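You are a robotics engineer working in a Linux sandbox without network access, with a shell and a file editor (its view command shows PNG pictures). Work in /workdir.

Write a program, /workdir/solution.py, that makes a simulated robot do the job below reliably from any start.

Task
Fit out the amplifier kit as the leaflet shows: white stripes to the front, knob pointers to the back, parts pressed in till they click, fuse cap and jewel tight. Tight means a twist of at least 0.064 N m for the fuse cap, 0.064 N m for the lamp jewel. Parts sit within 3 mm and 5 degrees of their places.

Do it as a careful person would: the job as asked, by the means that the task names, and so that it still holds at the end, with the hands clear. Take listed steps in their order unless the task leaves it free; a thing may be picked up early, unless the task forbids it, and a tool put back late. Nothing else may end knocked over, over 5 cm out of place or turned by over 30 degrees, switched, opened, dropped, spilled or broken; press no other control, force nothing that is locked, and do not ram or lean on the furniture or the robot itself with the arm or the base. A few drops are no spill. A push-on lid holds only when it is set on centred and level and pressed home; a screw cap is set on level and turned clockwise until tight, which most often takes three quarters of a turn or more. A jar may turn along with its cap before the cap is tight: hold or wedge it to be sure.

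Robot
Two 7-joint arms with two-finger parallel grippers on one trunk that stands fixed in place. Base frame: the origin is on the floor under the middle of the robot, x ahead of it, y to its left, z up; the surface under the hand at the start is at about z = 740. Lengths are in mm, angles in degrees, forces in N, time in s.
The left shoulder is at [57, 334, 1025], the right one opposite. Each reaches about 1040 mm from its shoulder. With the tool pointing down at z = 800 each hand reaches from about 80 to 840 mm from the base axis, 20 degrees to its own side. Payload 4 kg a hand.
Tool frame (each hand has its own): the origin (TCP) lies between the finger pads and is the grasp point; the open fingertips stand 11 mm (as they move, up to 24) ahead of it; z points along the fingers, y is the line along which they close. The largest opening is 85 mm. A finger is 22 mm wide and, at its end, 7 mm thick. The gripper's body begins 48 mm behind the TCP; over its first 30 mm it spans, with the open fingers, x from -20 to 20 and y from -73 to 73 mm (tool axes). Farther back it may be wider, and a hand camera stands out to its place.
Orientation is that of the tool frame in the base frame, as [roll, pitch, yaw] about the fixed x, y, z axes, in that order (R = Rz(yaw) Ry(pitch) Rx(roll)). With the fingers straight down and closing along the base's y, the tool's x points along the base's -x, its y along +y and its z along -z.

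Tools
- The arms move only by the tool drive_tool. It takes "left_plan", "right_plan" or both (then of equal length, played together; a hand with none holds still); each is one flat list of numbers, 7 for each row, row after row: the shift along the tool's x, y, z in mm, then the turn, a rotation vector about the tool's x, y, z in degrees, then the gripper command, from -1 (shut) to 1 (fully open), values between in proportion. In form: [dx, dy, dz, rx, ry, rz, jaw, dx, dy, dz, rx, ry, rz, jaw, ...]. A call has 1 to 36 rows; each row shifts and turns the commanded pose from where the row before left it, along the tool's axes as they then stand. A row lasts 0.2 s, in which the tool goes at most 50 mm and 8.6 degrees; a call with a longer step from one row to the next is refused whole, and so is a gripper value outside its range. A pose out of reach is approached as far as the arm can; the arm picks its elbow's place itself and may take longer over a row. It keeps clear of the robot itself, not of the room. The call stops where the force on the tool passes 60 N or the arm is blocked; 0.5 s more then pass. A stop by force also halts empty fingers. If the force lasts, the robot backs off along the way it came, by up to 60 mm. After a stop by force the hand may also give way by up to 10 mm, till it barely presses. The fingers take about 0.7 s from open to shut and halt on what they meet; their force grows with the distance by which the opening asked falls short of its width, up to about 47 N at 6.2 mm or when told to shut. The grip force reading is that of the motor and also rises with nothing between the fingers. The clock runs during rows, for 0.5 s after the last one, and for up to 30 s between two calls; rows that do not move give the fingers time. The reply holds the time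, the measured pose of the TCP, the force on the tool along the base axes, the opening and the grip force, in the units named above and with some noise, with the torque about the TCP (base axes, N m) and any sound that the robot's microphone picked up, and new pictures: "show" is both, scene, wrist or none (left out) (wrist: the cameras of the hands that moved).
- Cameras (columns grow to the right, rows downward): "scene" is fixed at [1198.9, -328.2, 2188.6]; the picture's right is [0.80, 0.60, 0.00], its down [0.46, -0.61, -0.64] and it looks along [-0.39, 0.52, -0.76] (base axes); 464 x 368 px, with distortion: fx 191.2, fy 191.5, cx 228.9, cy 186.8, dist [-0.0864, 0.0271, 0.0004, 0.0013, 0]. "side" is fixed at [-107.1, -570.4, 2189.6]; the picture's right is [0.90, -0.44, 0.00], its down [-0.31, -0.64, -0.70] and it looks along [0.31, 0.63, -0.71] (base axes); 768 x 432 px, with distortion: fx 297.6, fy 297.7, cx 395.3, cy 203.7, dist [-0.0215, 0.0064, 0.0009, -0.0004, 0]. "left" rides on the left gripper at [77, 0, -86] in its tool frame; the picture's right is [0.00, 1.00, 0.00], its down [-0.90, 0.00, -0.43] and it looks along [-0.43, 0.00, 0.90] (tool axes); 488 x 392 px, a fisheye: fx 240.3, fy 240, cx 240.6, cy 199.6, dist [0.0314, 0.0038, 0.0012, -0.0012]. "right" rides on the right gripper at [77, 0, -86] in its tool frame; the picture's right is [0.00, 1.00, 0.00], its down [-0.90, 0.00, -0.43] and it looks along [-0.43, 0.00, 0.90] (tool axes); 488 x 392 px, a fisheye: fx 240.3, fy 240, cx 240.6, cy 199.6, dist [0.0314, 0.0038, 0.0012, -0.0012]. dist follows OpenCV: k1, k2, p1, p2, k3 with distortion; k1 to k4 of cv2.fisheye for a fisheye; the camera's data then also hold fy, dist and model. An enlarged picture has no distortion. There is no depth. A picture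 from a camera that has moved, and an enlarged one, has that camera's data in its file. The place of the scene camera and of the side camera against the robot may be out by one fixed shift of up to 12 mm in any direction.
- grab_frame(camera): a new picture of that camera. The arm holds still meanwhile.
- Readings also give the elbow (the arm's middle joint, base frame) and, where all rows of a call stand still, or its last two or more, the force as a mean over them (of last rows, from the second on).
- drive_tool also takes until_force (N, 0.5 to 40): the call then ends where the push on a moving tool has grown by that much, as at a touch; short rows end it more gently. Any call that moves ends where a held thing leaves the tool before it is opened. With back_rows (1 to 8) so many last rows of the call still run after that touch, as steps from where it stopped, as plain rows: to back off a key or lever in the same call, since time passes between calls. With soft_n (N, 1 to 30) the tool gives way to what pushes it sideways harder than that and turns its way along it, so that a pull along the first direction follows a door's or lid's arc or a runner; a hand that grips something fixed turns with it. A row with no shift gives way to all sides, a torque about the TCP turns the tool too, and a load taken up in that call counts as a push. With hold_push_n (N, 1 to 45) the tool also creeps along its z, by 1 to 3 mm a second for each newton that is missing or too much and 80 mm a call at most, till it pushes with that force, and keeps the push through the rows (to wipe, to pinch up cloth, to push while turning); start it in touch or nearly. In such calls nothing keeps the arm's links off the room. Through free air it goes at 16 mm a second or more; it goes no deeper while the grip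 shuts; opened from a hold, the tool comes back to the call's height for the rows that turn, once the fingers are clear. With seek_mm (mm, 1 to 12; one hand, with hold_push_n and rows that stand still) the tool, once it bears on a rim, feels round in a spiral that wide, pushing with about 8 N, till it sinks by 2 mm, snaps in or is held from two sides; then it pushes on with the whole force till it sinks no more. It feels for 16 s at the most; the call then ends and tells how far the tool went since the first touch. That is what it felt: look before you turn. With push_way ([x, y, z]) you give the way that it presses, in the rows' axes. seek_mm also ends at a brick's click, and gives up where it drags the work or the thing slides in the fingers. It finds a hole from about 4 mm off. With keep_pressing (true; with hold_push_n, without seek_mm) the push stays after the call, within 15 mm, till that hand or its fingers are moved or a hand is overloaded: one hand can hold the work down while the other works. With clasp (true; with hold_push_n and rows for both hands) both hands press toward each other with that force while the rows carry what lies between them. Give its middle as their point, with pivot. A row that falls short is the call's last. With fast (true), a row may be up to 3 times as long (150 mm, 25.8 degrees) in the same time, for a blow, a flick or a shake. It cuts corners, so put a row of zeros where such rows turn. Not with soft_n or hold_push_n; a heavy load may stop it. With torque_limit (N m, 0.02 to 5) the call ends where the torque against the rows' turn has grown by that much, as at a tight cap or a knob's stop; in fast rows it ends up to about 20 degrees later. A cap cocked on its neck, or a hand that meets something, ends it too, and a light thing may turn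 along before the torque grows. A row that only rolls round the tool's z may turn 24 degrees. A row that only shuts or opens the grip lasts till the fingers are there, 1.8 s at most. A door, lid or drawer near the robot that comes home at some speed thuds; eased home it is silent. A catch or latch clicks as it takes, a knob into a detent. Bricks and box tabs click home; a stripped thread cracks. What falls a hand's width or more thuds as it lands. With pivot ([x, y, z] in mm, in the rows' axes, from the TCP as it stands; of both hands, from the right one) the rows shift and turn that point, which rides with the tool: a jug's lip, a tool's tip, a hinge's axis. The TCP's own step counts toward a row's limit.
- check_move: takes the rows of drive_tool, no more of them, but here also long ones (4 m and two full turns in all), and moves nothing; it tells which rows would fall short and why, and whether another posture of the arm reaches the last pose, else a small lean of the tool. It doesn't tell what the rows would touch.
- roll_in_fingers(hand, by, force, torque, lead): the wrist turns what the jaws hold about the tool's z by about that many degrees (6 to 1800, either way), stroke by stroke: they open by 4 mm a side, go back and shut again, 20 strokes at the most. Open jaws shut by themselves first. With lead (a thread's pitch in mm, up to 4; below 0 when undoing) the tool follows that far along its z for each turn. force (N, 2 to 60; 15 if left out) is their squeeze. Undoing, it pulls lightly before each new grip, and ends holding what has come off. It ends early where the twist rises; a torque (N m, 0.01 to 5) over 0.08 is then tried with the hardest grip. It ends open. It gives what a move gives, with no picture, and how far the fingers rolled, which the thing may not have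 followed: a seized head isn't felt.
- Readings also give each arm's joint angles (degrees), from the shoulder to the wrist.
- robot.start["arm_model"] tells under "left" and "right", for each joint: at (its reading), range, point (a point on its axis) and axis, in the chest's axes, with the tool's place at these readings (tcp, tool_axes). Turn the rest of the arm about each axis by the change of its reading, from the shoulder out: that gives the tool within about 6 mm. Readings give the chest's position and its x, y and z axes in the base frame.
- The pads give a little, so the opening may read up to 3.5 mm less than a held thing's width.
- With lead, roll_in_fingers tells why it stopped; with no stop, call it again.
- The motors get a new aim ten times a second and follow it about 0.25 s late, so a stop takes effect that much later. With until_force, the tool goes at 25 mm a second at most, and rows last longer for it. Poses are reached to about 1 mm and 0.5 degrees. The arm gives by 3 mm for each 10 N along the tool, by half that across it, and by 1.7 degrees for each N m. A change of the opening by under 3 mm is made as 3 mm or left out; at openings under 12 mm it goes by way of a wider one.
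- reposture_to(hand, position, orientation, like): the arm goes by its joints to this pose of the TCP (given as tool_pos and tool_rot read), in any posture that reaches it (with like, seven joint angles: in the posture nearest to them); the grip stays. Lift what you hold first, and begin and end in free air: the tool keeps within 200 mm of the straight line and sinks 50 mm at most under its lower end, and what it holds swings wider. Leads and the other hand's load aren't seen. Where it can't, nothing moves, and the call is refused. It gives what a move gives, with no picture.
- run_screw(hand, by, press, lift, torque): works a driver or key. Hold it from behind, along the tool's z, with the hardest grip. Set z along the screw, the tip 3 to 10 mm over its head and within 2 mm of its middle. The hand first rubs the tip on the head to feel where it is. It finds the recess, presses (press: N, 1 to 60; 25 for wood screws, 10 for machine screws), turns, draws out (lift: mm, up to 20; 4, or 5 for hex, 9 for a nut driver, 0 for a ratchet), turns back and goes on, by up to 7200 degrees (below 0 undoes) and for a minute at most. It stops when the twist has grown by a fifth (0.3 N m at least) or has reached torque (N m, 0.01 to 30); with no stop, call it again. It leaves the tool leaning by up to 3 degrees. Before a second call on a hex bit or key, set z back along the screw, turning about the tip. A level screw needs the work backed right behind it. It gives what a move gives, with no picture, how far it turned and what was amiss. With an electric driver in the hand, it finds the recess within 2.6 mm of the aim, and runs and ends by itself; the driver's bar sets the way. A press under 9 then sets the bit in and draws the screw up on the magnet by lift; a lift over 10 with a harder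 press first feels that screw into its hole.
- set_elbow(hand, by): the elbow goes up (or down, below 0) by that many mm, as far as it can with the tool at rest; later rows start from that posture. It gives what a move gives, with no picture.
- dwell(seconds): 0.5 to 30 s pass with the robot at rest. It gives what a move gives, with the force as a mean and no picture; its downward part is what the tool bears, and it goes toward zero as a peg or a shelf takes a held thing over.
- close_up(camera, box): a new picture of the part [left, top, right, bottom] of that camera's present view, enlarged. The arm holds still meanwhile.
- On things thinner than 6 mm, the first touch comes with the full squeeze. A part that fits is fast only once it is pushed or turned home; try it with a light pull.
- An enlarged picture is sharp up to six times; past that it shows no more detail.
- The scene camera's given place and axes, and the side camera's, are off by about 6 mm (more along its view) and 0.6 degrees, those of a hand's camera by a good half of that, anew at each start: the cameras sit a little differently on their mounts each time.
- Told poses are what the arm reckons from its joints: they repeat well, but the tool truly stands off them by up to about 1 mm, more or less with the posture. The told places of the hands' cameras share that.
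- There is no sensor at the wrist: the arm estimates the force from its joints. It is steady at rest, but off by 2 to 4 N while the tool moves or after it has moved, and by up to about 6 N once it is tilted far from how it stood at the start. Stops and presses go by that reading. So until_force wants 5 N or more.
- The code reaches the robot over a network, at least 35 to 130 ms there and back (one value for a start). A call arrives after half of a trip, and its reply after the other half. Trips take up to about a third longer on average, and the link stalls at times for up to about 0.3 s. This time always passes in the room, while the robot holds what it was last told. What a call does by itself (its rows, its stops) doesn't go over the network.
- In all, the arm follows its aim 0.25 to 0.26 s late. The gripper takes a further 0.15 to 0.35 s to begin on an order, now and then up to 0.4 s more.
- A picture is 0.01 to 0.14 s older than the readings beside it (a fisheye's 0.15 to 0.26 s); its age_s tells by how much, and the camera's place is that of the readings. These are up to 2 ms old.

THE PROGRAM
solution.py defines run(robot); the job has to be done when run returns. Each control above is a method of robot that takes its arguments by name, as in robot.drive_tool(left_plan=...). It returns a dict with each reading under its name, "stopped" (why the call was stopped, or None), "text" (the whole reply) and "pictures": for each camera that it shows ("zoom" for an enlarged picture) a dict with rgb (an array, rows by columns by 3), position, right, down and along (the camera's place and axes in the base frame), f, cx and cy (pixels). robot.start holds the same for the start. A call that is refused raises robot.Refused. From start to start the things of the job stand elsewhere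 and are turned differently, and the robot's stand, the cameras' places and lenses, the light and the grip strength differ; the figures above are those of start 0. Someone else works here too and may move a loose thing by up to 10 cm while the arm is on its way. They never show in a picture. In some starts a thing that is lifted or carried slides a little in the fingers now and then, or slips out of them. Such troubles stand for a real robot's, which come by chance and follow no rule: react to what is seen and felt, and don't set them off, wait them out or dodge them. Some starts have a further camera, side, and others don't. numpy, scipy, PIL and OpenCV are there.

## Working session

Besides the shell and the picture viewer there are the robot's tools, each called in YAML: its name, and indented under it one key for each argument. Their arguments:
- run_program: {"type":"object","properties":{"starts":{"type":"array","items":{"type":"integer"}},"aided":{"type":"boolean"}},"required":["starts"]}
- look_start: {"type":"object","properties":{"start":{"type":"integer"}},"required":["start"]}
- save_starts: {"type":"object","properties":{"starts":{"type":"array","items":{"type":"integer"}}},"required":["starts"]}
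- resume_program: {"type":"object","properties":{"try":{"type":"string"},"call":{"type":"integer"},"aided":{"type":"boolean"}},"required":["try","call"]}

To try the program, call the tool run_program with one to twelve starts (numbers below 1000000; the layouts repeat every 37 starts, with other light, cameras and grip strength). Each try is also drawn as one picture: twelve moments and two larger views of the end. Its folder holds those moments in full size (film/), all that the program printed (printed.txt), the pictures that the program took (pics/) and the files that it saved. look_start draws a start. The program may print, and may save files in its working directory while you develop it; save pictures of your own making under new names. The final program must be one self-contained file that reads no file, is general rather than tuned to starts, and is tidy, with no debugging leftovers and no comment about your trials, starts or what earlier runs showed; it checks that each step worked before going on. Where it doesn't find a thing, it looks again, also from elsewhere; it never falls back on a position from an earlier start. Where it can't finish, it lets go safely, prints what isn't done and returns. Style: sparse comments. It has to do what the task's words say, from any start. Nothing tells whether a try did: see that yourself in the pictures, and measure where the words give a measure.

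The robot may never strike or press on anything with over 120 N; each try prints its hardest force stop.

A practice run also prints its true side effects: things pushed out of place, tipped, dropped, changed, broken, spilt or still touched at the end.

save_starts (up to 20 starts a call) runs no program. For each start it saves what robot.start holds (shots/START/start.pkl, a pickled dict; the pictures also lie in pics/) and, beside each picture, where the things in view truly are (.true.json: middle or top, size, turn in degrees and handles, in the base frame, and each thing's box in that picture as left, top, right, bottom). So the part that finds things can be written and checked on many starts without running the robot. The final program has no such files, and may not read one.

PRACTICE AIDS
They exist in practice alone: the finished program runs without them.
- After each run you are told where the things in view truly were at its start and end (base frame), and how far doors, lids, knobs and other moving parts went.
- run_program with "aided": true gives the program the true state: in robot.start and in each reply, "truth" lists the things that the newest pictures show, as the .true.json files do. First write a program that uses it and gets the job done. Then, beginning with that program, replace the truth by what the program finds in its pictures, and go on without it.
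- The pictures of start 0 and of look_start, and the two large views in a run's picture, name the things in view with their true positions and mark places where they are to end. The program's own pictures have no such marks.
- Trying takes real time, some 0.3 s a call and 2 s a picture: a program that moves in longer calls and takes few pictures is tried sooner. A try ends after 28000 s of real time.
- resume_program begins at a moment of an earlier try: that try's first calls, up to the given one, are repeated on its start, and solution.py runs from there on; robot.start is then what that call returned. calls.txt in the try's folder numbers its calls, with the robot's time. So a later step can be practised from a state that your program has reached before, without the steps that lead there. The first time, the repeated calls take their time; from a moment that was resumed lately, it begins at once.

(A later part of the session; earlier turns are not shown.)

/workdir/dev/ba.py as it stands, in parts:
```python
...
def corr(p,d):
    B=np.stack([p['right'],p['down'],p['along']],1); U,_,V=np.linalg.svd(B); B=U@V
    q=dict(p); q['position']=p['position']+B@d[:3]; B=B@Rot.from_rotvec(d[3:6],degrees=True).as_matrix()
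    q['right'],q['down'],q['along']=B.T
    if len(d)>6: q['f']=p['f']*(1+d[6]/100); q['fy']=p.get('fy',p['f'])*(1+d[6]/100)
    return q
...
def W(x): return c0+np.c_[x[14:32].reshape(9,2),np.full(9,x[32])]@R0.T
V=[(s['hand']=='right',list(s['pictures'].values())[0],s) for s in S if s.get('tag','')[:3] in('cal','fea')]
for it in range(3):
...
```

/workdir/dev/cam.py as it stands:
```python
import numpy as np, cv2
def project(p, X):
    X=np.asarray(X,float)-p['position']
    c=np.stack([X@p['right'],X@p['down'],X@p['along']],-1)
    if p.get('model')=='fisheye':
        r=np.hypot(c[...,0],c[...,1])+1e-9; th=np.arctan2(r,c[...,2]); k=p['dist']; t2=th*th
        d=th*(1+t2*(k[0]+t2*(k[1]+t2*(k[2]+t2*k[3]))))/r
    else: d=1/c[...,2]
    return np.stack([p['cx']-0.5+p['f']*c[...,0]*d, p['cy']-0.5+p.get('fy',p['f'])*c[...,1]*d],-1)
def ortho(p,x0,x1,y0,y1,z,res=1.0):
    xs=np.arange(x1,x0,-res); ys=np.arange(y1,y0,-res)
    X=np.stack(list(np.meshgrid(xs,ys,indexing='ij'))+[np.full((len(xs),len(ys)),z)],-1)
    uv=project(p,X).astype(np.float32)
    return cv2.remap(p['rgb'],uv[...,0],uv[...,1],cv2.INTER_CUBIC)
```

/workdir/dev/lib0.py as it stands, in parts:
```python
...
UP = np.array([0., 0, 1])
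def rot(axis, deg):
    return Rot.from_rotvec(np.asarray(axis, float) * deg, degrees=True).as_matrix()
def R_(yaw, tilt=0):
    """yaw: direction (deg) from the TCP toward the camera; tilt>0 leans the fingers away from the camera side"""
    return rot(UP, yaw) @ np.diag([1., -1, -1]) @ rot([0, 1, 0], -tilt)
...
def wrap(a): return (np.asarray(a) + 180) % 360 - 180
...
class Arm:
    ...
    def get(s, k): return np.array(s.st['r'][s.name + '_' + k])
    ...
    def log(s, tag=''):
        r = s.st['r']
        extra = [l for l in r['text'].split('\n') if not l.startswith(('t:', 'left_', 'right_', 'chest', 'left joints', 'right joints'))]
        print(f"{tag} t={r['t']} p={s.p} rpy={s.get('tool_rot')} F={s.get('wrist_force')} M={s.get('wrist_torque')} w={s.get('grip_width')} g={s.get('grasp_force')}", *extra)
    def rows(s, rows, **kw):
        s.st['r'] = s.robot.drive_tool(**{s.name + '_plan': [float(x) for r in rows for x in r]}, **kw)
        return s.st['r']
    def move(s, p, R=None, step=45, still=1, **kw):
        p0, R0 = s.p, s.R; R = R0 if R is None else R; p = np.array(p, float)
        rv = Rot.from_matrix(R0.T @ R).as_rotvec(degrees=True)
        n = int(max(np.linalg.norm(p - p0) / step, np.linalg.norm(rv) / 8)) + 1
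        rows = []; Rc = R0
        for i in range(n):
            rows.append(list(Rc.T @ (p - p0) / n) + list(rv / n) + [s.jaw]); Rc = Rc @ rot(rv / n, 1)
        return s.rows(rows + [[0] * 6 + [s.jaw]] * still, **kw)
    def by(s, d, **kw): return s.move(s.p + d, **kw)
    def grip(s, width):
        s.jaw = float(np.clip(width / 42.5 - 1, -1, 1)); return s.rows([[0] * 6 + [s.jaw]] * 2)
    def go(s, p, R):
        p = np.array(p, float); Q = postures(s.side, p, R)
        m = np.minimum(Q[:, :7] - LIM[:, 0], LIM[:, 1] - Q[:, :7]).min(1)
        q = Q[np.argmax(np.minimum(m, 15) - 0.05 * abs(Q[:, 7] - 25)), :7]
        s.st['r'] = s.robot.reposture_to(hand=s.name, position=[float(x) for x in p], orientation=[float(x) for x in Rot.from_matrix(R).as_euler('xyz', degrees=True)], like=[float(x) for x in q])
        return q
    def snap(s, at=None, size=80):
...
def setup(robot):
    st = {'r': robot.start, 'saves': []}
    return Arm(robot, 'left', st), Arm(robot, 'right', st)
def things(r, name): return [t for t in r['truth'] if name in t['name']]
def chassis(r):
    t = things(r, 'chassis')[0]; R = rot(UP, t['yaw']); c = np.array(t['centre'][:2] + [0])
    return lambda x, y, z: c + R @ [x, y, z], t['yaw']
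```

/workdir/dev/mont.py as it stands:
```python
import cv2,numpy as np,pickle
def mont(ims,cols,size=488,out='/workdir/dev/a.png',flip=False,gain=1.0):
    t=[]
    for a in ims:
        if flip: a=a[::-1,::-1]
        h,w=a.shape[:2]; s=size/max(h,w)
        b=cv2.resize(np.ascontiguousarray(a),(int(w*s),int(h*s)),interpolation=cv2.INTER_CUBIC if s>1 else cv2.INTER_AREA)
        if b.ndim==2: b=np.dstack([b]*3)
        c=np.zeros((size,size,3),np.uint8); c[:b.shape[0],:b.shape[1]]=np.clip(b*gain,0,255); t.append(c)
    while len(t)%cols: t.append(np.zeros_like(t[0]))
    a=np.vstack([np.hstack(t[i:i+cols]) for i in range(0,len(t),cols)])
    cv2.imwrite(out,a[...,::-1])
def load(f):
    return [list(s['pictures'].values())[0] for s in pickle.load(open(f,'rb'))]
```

View /workdir/dev/a.png

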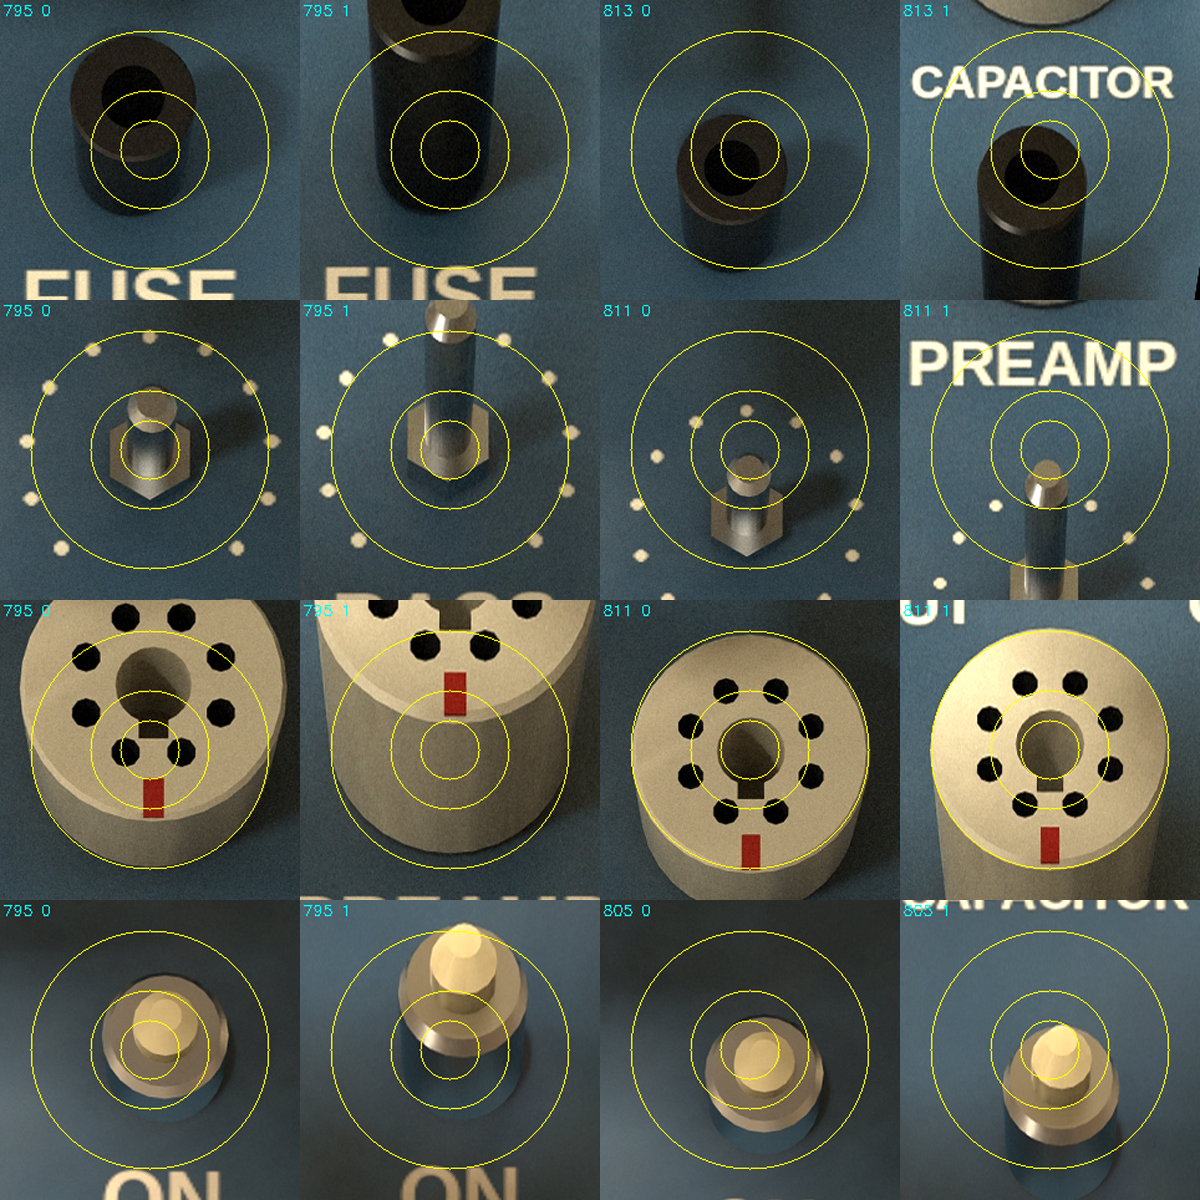

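```bash
cd /workdir
cat >> dev/lib0.py <<'E'
import cv2
from scipy.optimize import least_squares
def project(p, X):
    X=np.asarray(X,float)-p['position']
    c=np.stack([X@p['right'],X@p['down'],X@p['along']],-1)
    if p.get('model')=='fisheye':
        r=np.hypot(c[...,0],c[...,1])+1e-9; th=np.arctan2(r,c[...,2]); k=p['dist']; t2=th*th
        d=th*(1+t2*(k[0]+t2*(k[1]+t2*(k[2]+t2*k[3]))))/r
    else: d=1/c[...,2]
    return np.stack([p['cx']-0.5+p['f']*c[...,0]*d, p['cy']-0.5+p.get('fy',p['f'])*c[...,1]*d],-1)
def corr(p,d):
    B=np.stack([p['right'],p['down'],p['along']],1); U,_,V=np.linalg.svd(B); B=U@V
    q=dict(p); q['position']=p['position']+B@d[:3]; B=B@Rot.from_rotvec(d[3:6],degrees=True).as_matrix()
    q['right'],q['down'],q['along']=B.T
    return q
def patch(p,c,R,half,res):
    g=np.arange(-half,half+res/2,res); X=c+g[None,:,None]*R[:,0]+g[:,None,None]*R[:,1]
    uv=project(p,X).astype(np.float32); h,w=p['rgb'].shape[:2]
    return cv2.remap(p['rgb'],uv[...,0],uv[...,1],cv2.INTER_CUBIC), ((uv>0).all() and (uv[...,0]<w).all() and (uv[...,1]<h).all())
def find(p,c,R,srch=8):
    res=0.25
    g=np.arange(-11.5,11.6,res); x,y=np.meshgrid(g,g); T=np.ones_like(x)
    for a in np.radians(np.arange(22.5,360,45)): T*=np.clip((np.hypot(x-8.73*np.cos(a),y-8.73*np.sin(a))-1.7)/0.6+0.5,0,1)
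    M=((np.hypot(x,y)>6)&~((abs(x)<3)&(y<0)&(y>-7.5))&(np.hypot(x,y)<11.5)).astype(np.float32); T=T.astype(np.float32)
    o,ok=patch(p,c,R,11.5+srch,res)
    if not ok: return
    m=np.nan_to_num(cv2.matchTemplate(o[...,0].astype(np.float32),T,cv2.TM_CCOEFF_NORMED,mask=M))
    j,i=np.unravel_index(m.argmax(),m.shape)
    if m[j,i]<0.7 or min(i,j)<1 or max(i,j)>len(m)-2: return
    f=lambda a,b,c:0.5*(a-c)/(a-2*b+c)
    return c+R@[(i+f(*m[j,i-1:i+2]))*res-srch,(j+f(*m[j-1:j+2,i]))*res-srch,0]
SO=np.array([(-72,64),(0,64),(72,64),(-160,-8),(-90,-4),(-30,-4),(30,-4),(90,-4),(160,-8)],float)
def calibrate(robot,L,R):
    C,cy=chassis(robot.start); V=[]
    R.go([330,-400,1000], R_(180))
    for A in (L,R):
        for (x,y,z,yaw) in ((0,10,960,-90),(0,0,930,-20),(0,0,930,-160)):
            A.go(C(x,y,z), R_(cy+yaw)); A.rows([[0]*6+[1]]*2)
            V.append((A is R,A.snap(C(x,y,806),240)['pictures']['zoom']))
        A.go([330,400*A.side,1000], R_(180))
    x=np.r_[np.zeros(12),C(0,0,0)[:2],cy]
    W=lambda x: np.r_[x[12:14],0]+np.c_[SO,np.full(9,811)]@rot(UP,x[14]).T
    for it in range(2):
        obs=[]
        for n,(h,p) in enumerate(V):
            q=corr(p,x[6*h:6*h+6])
            for k,c in enumerate(W(x)):
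                m=find(q,c,rot(UP,x[14]))
                if m is not None: obs.append((n,k,project(q,m),np.linalg.norm(m-q['position'])/q['f']))
        def f(x):
            Q=[corr(p,x[6*h:6*h+6]) for h,p in V]; w=W(x)
            return np.concatenate([(project(Q[n],w[k])-uv)*sc for n,k,uv,sc in obs])
        r=least_squares(f,x,loss='soft_l1',f_scale=0.5); x=r.x
    print('cal',len(obs),np.sqrt(np.mean(r.fun**2)),list(x.round(3)))
    return x
E
cp dev/lib0.py solution.py; cat >> solution.py <<'E'
def run(robot):
    L, R = setup(robot); T = robot.start
    x = calibrate(robot,L,R); cy = x[14]
    C = lambda a,b,z: np.r_[x[12:14],0]+rot(UP,cy)@[a,b,z]
    def pick(A,p,yaw,zg,w,w2=None):
        A.grip(w); A.go([p[0],p[1],930], R_(yaw+90 if abs(A.side*0+wrap(yaw+90-180))<100 else yaw-90)); A.move([p[0],p[1],zg], still=3); A.grip(0); A.grip(w)
        A.move([p[0],p[1],zg+45]); A.move([p[0],p[1],zg+45], R_(yaw)); A.move([p[0],p[1],zg], R_(yaw), still=3); A.grip(0); A.log('grip'); z=A.p[2]
        A.move([p[0],p[1],950]); return z
    def probe(A,s,zt,offs,depth=14):
        for dx,dy,da in offs:
            A.move(s+rot(UP,cy)@[dx,dy,0]+[0,0,zt+2],R_(cy-90+da),still=3); F0=A.get('wrist_force')
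            A.by([0,0,-depth],step=1,until_force=7)
            print('probe',dx,dy,da,'sunk',round(s[2]+zt-A.p[2],1),'lat',(A.p-s)@rot(UP,cy)[:,:2],'F',A.get('wrist_force')-F0,[l for l in A.st['r']['text'].split('\n') if 'ound' in l or 'lick' in l])
            A.move(np.r_[A.p[:2],s[2]+zt+2])
    o = sorted(things(T,'output'), key=lambda t:t['centre'][1])[0]
    z = pick(L,o['centre'],o['yaw']-90,830,55); zt = z-745.4
    s = C(0,64,811); L.go(s+[0,0,150], R_(cy-90))
    probe(L,s,zt,[(3,0,0),(2,0,0),(1.5,0,0),(1,0,0),(-1,0,0),(-1.5,0,0),(-2,0,0),(0,1,0),(0,1.5,0),(0,2,0),(0,-1,0),(0,-1.5,0),(0,-2,0),(0,0,0),(0,0,4),(0,0,8),(0,0,12),(0,0,20),(0,0,-8),(0,0,-12)])
    L.move(s+[0,0,zt+2],R_(cy-90),still=3); L.snap(s,70)
    L.by([0,0,-16],step=1,until_force=7); L.log('touch')
    for i in range(14):
        L.rows([[0,0,1,0,0,0,L.jaw]]+[[0]*6+[L.jaw]]*2); L.log('push')
    L.snap(s,70)
    L.by([0,0,0.01]); L.grip(60); L.by([0,0,60]); print(things(L.snap(s,100),'output'))
E
```

```text
(no output)
```

run_program:
  starts: [16]
  aided: true

```text
start 16: the program ran to its end; ended at 232 s after 114 calls; force stops 0; side effects: none; picture: runs/010_start16/film.png
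truly, at the start (base frame, mm): amplifier chassis middle [546.0, -9.0, 799.0], turned -90.0 degrees; mains fuse middle [543.0, -290.0, 762.0], turned -90.0 degrees; output valve middle [661.0, 380.0, 795.0], turned -70.0 degrees; output valve middle [660.0, 248.0, 795.0], turned -125.0 degrees; rectifier valve middle [661.0, 314.0, 797.0], turned -40.0 degrees; plug-in capacitor middle [595.0, 380.0, 782.0], turned -105.0 degrees; plug-in capacitor middle [594.0, 248.0, 782.0], turned -60.0 degrees; preamp valve middle [595.0, 314.0, 781.0], turned -140.0 degrees; preamp valve middle [529.0, 381.0, 781.0], turned -80.0 degrees; preamp valve middle [529.0, 315.0, 781.0], turned -50.0 degrees; preamp valve middle [528.0, 249.0, 781.0], turned -115.0 degrees; valve shield middle [675.0, -291.0, 786.0], turned -90.0 degrees; valve shield middle [675.0, -357.0, 786.0], turned -90.0 degrees; valve shield middle [674.0, -423.0, 786.0], turned -90.0 degrees; valve shield middle [608.0, -423.0, 786.0], turned -90.0 degrees; control knob middle [611.0, -287.0, 755.0], turned -65.0 degrees
truly, at the end (base frame, mm): amplifier chassis middle [546.0, -9.0, 799.0], turned -90.0 degrees; mains fuse middle [543.0, -290.0, 762.0], turned -90.0 degrees; output valve middle [661.0, 380.0, 795.0], turned -70.0 degrees; output valve middle [491.0, -14.0, 815.0], turned -92.0 degrees; rectifier valve middle [661.0, 314.0, 797.0], turned -40.0 degrees; plug-in capacitor middle [595.0, 380.0, 782.0], turned -105.0 degrees; plug-in capacitor middle [594.0, 248.0, 782.0], turned -60.0 degrees; preamp valve middle [595.0, 314.0, 781.0], turned -140.0 degrees; preamp valve middle [529.0, 381.0, 781.0], turned -80.0 degrees; preamp valve middle [529.0, 315.0, 781.0], turned -50.0 degrees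; preamp valve middle [528.0, 249.0, 781.0], turned -115.0 degrees; valve shield middle [675.0, -291.0, 786.0], turned -90.0 degrees; valve shield middle [675.0, -357.0, 786.0], turned -90.0 degrees; valve shield middle [674.0, -423.0, 786.0], turned -90.0 degrees; valve shield middle [608.0, -423.0, 786.0], turned -90.0 degrees; control knob middle [611.0, -287.0, 755.0], turned -65.0 degrees
.9 lat [0.16 0.4 ] F [-0.1 -0.1  1.8] []
probe 0 0 8 sunk 0.8 lat [-0.64  0.  ] F [-0.3 -0.8  0.7] []
probe 0 0 12 sunk 0.9 lat [0.26 0.  ] F [ 0.7 -0.1  2.1] []
probe 0 0 20 sunk 1.0 lat [-0.54 -0.1 ] F [1.5 1.5 2.1] []
probe 0 0 -8 sunk 0.9 lat [0.06 0.1 ] F [ 1.  -1.2  2.3] []
probe 0 0 -12 sunk 0.9 lat [0.46 0.1 ] F [-0.2 -0.8  0.3] []
touch t=210.8 p=[610.   -8.8 895.1] rpy=[179.9  -0.1 179.8] F=[-1.2  1.3  1. ] M=[-0.11 -0.09 -0.11] w=36.9 g=59.5 stopped in row 9 (left hand): the force on the tool changed by as much as was asked; the commanded pose now lies on the row's line, as far along as the tool got
push t=212.0 p=[610.5  -8.7 895.1] rpy=[180.   -0.1 179.8] F=[-2.3  1.3  3.6] M=[-0.19 -0.18 -0.08] w=36.9 g=59.5
push t=213.2 p=[610.4  -8.7 895.1] rpy=[180.    0.  179.8] F=[-2.6  1.6  4.8] M=[-0.18 -0.18 -0.08] w=36.9 g=59.8
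push t=214.4 p=[610.4  -8.7 895.1] rpy=[179.9   0.  179.8] F=[-2.8  1.9  6.2] M=[-0.16 -0.13 -0.08] w=36.9 g=59.2
push t=215.6 p=[610.4  -8.7 895.1] rpy=[179.9   0.  179.8] F=[-3.1  2.   7.4] M=[-0.14 -0.12 -0.07] w=36.9 g=59.6
push t=216.8 p=[610.3  -8.7 895.1] rpy=[179.9   0.  179.8] F=[-3.5  2.4  8.8] M=[-0.13 -0.12 -0.06] w=36.9 g=59.5
push t=217.9 p=[610.3  -8.7 895.1] rpy=[179.9   0.  179.8] F=[-3.8  2.6 10. ] M=[-0.11 -0.09 -0.07] w=36.9 g=59.8
push t=219.2 p=[610.3  -8.7 895.1] rpy=[179.9   0.1 179.8] F=[-4.1  2.8 11.4] M=[-0.09 -0.07 -0.06] w=36.9 g=59.9
push t=220.3 p=[610.3  -8.7 895.1] rpy=[179.9   0.1 179.8] F=[-4.4  3.1 12.8] M=[-0.08 -0.06 -0.06] w=36.9 g=60.0
push t=221.5 p=[610.2  -8.8 895.1] rpy=[179.9   0.1 179.8] F=[-4.8  3.4 14.1] M=[-0.07 -0.04 -0.06] w=36.9 g=59.2
push t=222.7 p=[610.2  -8.8 895.1] rpy=[179.9   0.1 179.8] F=[-5.   3.5 15.4] M=[-0.03 -0.01 -0.06] w=36.9 g=60.0
push t=223.9 p=[610.2  -8.8 895.1] rpy=[179.9   0.1 179.8] F=[-5.5  3.8 16.7] M=[-0.01 -0.01 -0.05] w=36.9 g=59.7
push t=225.1 p=[610.2  -8.8 895.1] rpy=[179.9   0.1 179.8] F=[-5.8  4.1 18.1] M=[ 0.01  0.01 -0.05] w=36.9 g=60.1
push t=226.3 p=[610.2  -8.9 895.1] rpy=[179.9   0.2 179.8] F=[-6.1  4.3 19.4] M=[ 0.02  0.03 -0.05] w=36.9 g=59.9
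push t=227.5 p=[610.2  -8.9 895.1] rpy=[179.9   0.2 179.8] F=[-6.4  4.6 20.8] M=[ 0.03  0.05 -0.05] w=36.9 g=60.2
[{'name': 'output valve', 'centre': [661.0, 380.0, 795.0], 'size': [37.0, 37.0, 98.0], 'yaw': -70.0, 'tilt': 0, 'foot_top_z': [745.0, 844.0]}, {'name': 'output valve', 'centre': [491.0, -14.0, 815.0], 'size': [37.0, 37.0, 98.0], 'yaw': -92.0, 'tilt': 90, 'foot_top_z': [789.0, 840.0]}]
```

```bash
cd /workdir; sed 's/rpy=[^F]*//; s/np.float64//g' runs/010_start16/printed.txt | cut -c1-170 | head -24
```

```text
cal 46 0.20293710230326878 [(1.403), (-2.691), (-4.725), (-0.036), (-0.272), (-0.207), (2.732), (0.2), (-3.824), (0.177), (-0.245), (0.662), (546.097), (-8.429), (-90.186
grip t=103.5 p=[659.9 248.1 830.4] F=[-1.4 -0.6  1. ] M=[ 0.09 -0.15 -0.07] w=36.9 g=59.2
probe 3 0 0 sunk 0.9 lat [3.16 0.01] F [0.  1.8 1.8] []
probe 2 0 0 sunk 0.8 lat [ 1.86 -0.09] F [-2.3 -0.1  2. ] []
probe 1.5 0 0 sunk 1.0 lat [0.96 0.01] F [0.4 0.2 0.6] []
probe 1 0 0 sunk 1.0 lat [ 0.86 -0.09] F [ 0.8 -0.1 -1. ] []
probe -1 0 0 sunk 1.0 lat [-1.74 -0.4 ] F [ 0.6 -0.5  4.1] []
probe -1.5 0 0 sunk 1.0 lat [-1.44 -0.2 ] F [-0.2  0.2  3.3] []
probe -2 0 0 sunk 0.9 lat [-1.64 -0.1 ] F [0.2 2.  2.4] []
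probe 0 1 0 sunk 0.9 lat [0.06 0.8 ] F [0.2 0.4 1.3] []
probe 0 1.5 0 sunk 0.7 lat [-0.54  1.7 ] F [-2.1  0.7  1.3] []
probe 0 2 0 sunk 0.7 lat [-0.44  1.5 ] F [-0.4 -0.6  2.1] []
probe 0 -1 0 sunk 1.0 lat [-0.03 -0.6 ] F [ 0.8 -0.1  1.5] []
probe 0 -1.5 0 sunk 0.6 lat [ 0.37 -1.6 ] F [-0.5  0.8  0.4] []
probe 0 -2 0 sunk 0.6 lat [-0.03 -0.9 ] F [0.3 0.4 3.7] []
probe 0 0 0 sunk 1.1 lat [0.16 0.1 ] F [0.3 1.2 0.6] []
probe 0 0 4 sunk 0.9 lat [0.16 0.4 ] F [-0.1 -0.1  1.8] []
probe 0 0 8 sunk 0.8 lat [-0.64  0.  ] F [-0.3 -0.8  0.7] []
probe 0 0 12 sunk 0.9 lat [0.26 0.  ] F [ 0.7 -0.1  2.1] []
probe 0 0 20 sunk 1.0 lat [-0.54 -0.1 ] F [1.5 1.5 2.1] []
probe 0 0 -8 sunk 0.9 lat [0.06 0.1 ] F [ 1.  -1.2  2.3] []
probe 0 0 -12 sunk 0.9 lat [0.46 0.1 ] F [-0.2 -0.8  0.3] []
touch t=210.8 p=[610.   -8.8 895.1] F=[-1.2  1.3  1. ] M=[-0.11 -0.09 -0.11] w=36.9 g=59.5 stopped in row 9 (left hand): the force on the tool changed by as much as was a
push t=212.0 p=[610.5  -8.7 895.1] F=[-2.3  1.3  3.6] M=[-0.19 -0.18 -0.08] w=36.9 g=59.5
```

```bash
cd /workdir/dev; python3 - <<'E'
from mont import *
import pickle
from lib0 import *
S=pickle.load(open('../runs/010_start16/saves.pkl','rb'))
x=np.array([1.403,-2.691,-4.725,-0.036,-0.272,-0.207]); R=rot(UP,-90.186); c=np.array([546.097,-8.429,0])+R@[0,64,811]
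ims=[]
for s in S[6:8]:
    p=corr(s['pictures']['zoom'],x); o=np.clip(p['rgb']*1.8,0,255).astype(np.uint8)
    tcp=np.array(s['reading']['left_tool_pos']); print(tcp,c)
    a=np.radians(np.arange(0,360,6)); u=np.c_[np.cos(a),np.sin(a),0*a]
    for cc,r,col in ((c,16,(0,255,0)),(c,4.5,(0,255,0)),(tcp-[0,0,85-12],16,(255,255,0)),(tcp-[0,0,85-37.5],16,(255,0,0)),(tcp-[0,0,85-37.5],18.5,(255,0,0))):
        for q in project(p,cc+r*u): cv2.circle(o,tuple(int(v) for v in q.round()),1,col,-1)
    ims.append(o)
mont(ims,2,size=600,flip=True)
E
```

```text
[610.1  -8.8 898. ] [610.1   -8.64 811.  ]
[610.2  -8.9 895.1] [610.1   -8.64 811.  ]
```

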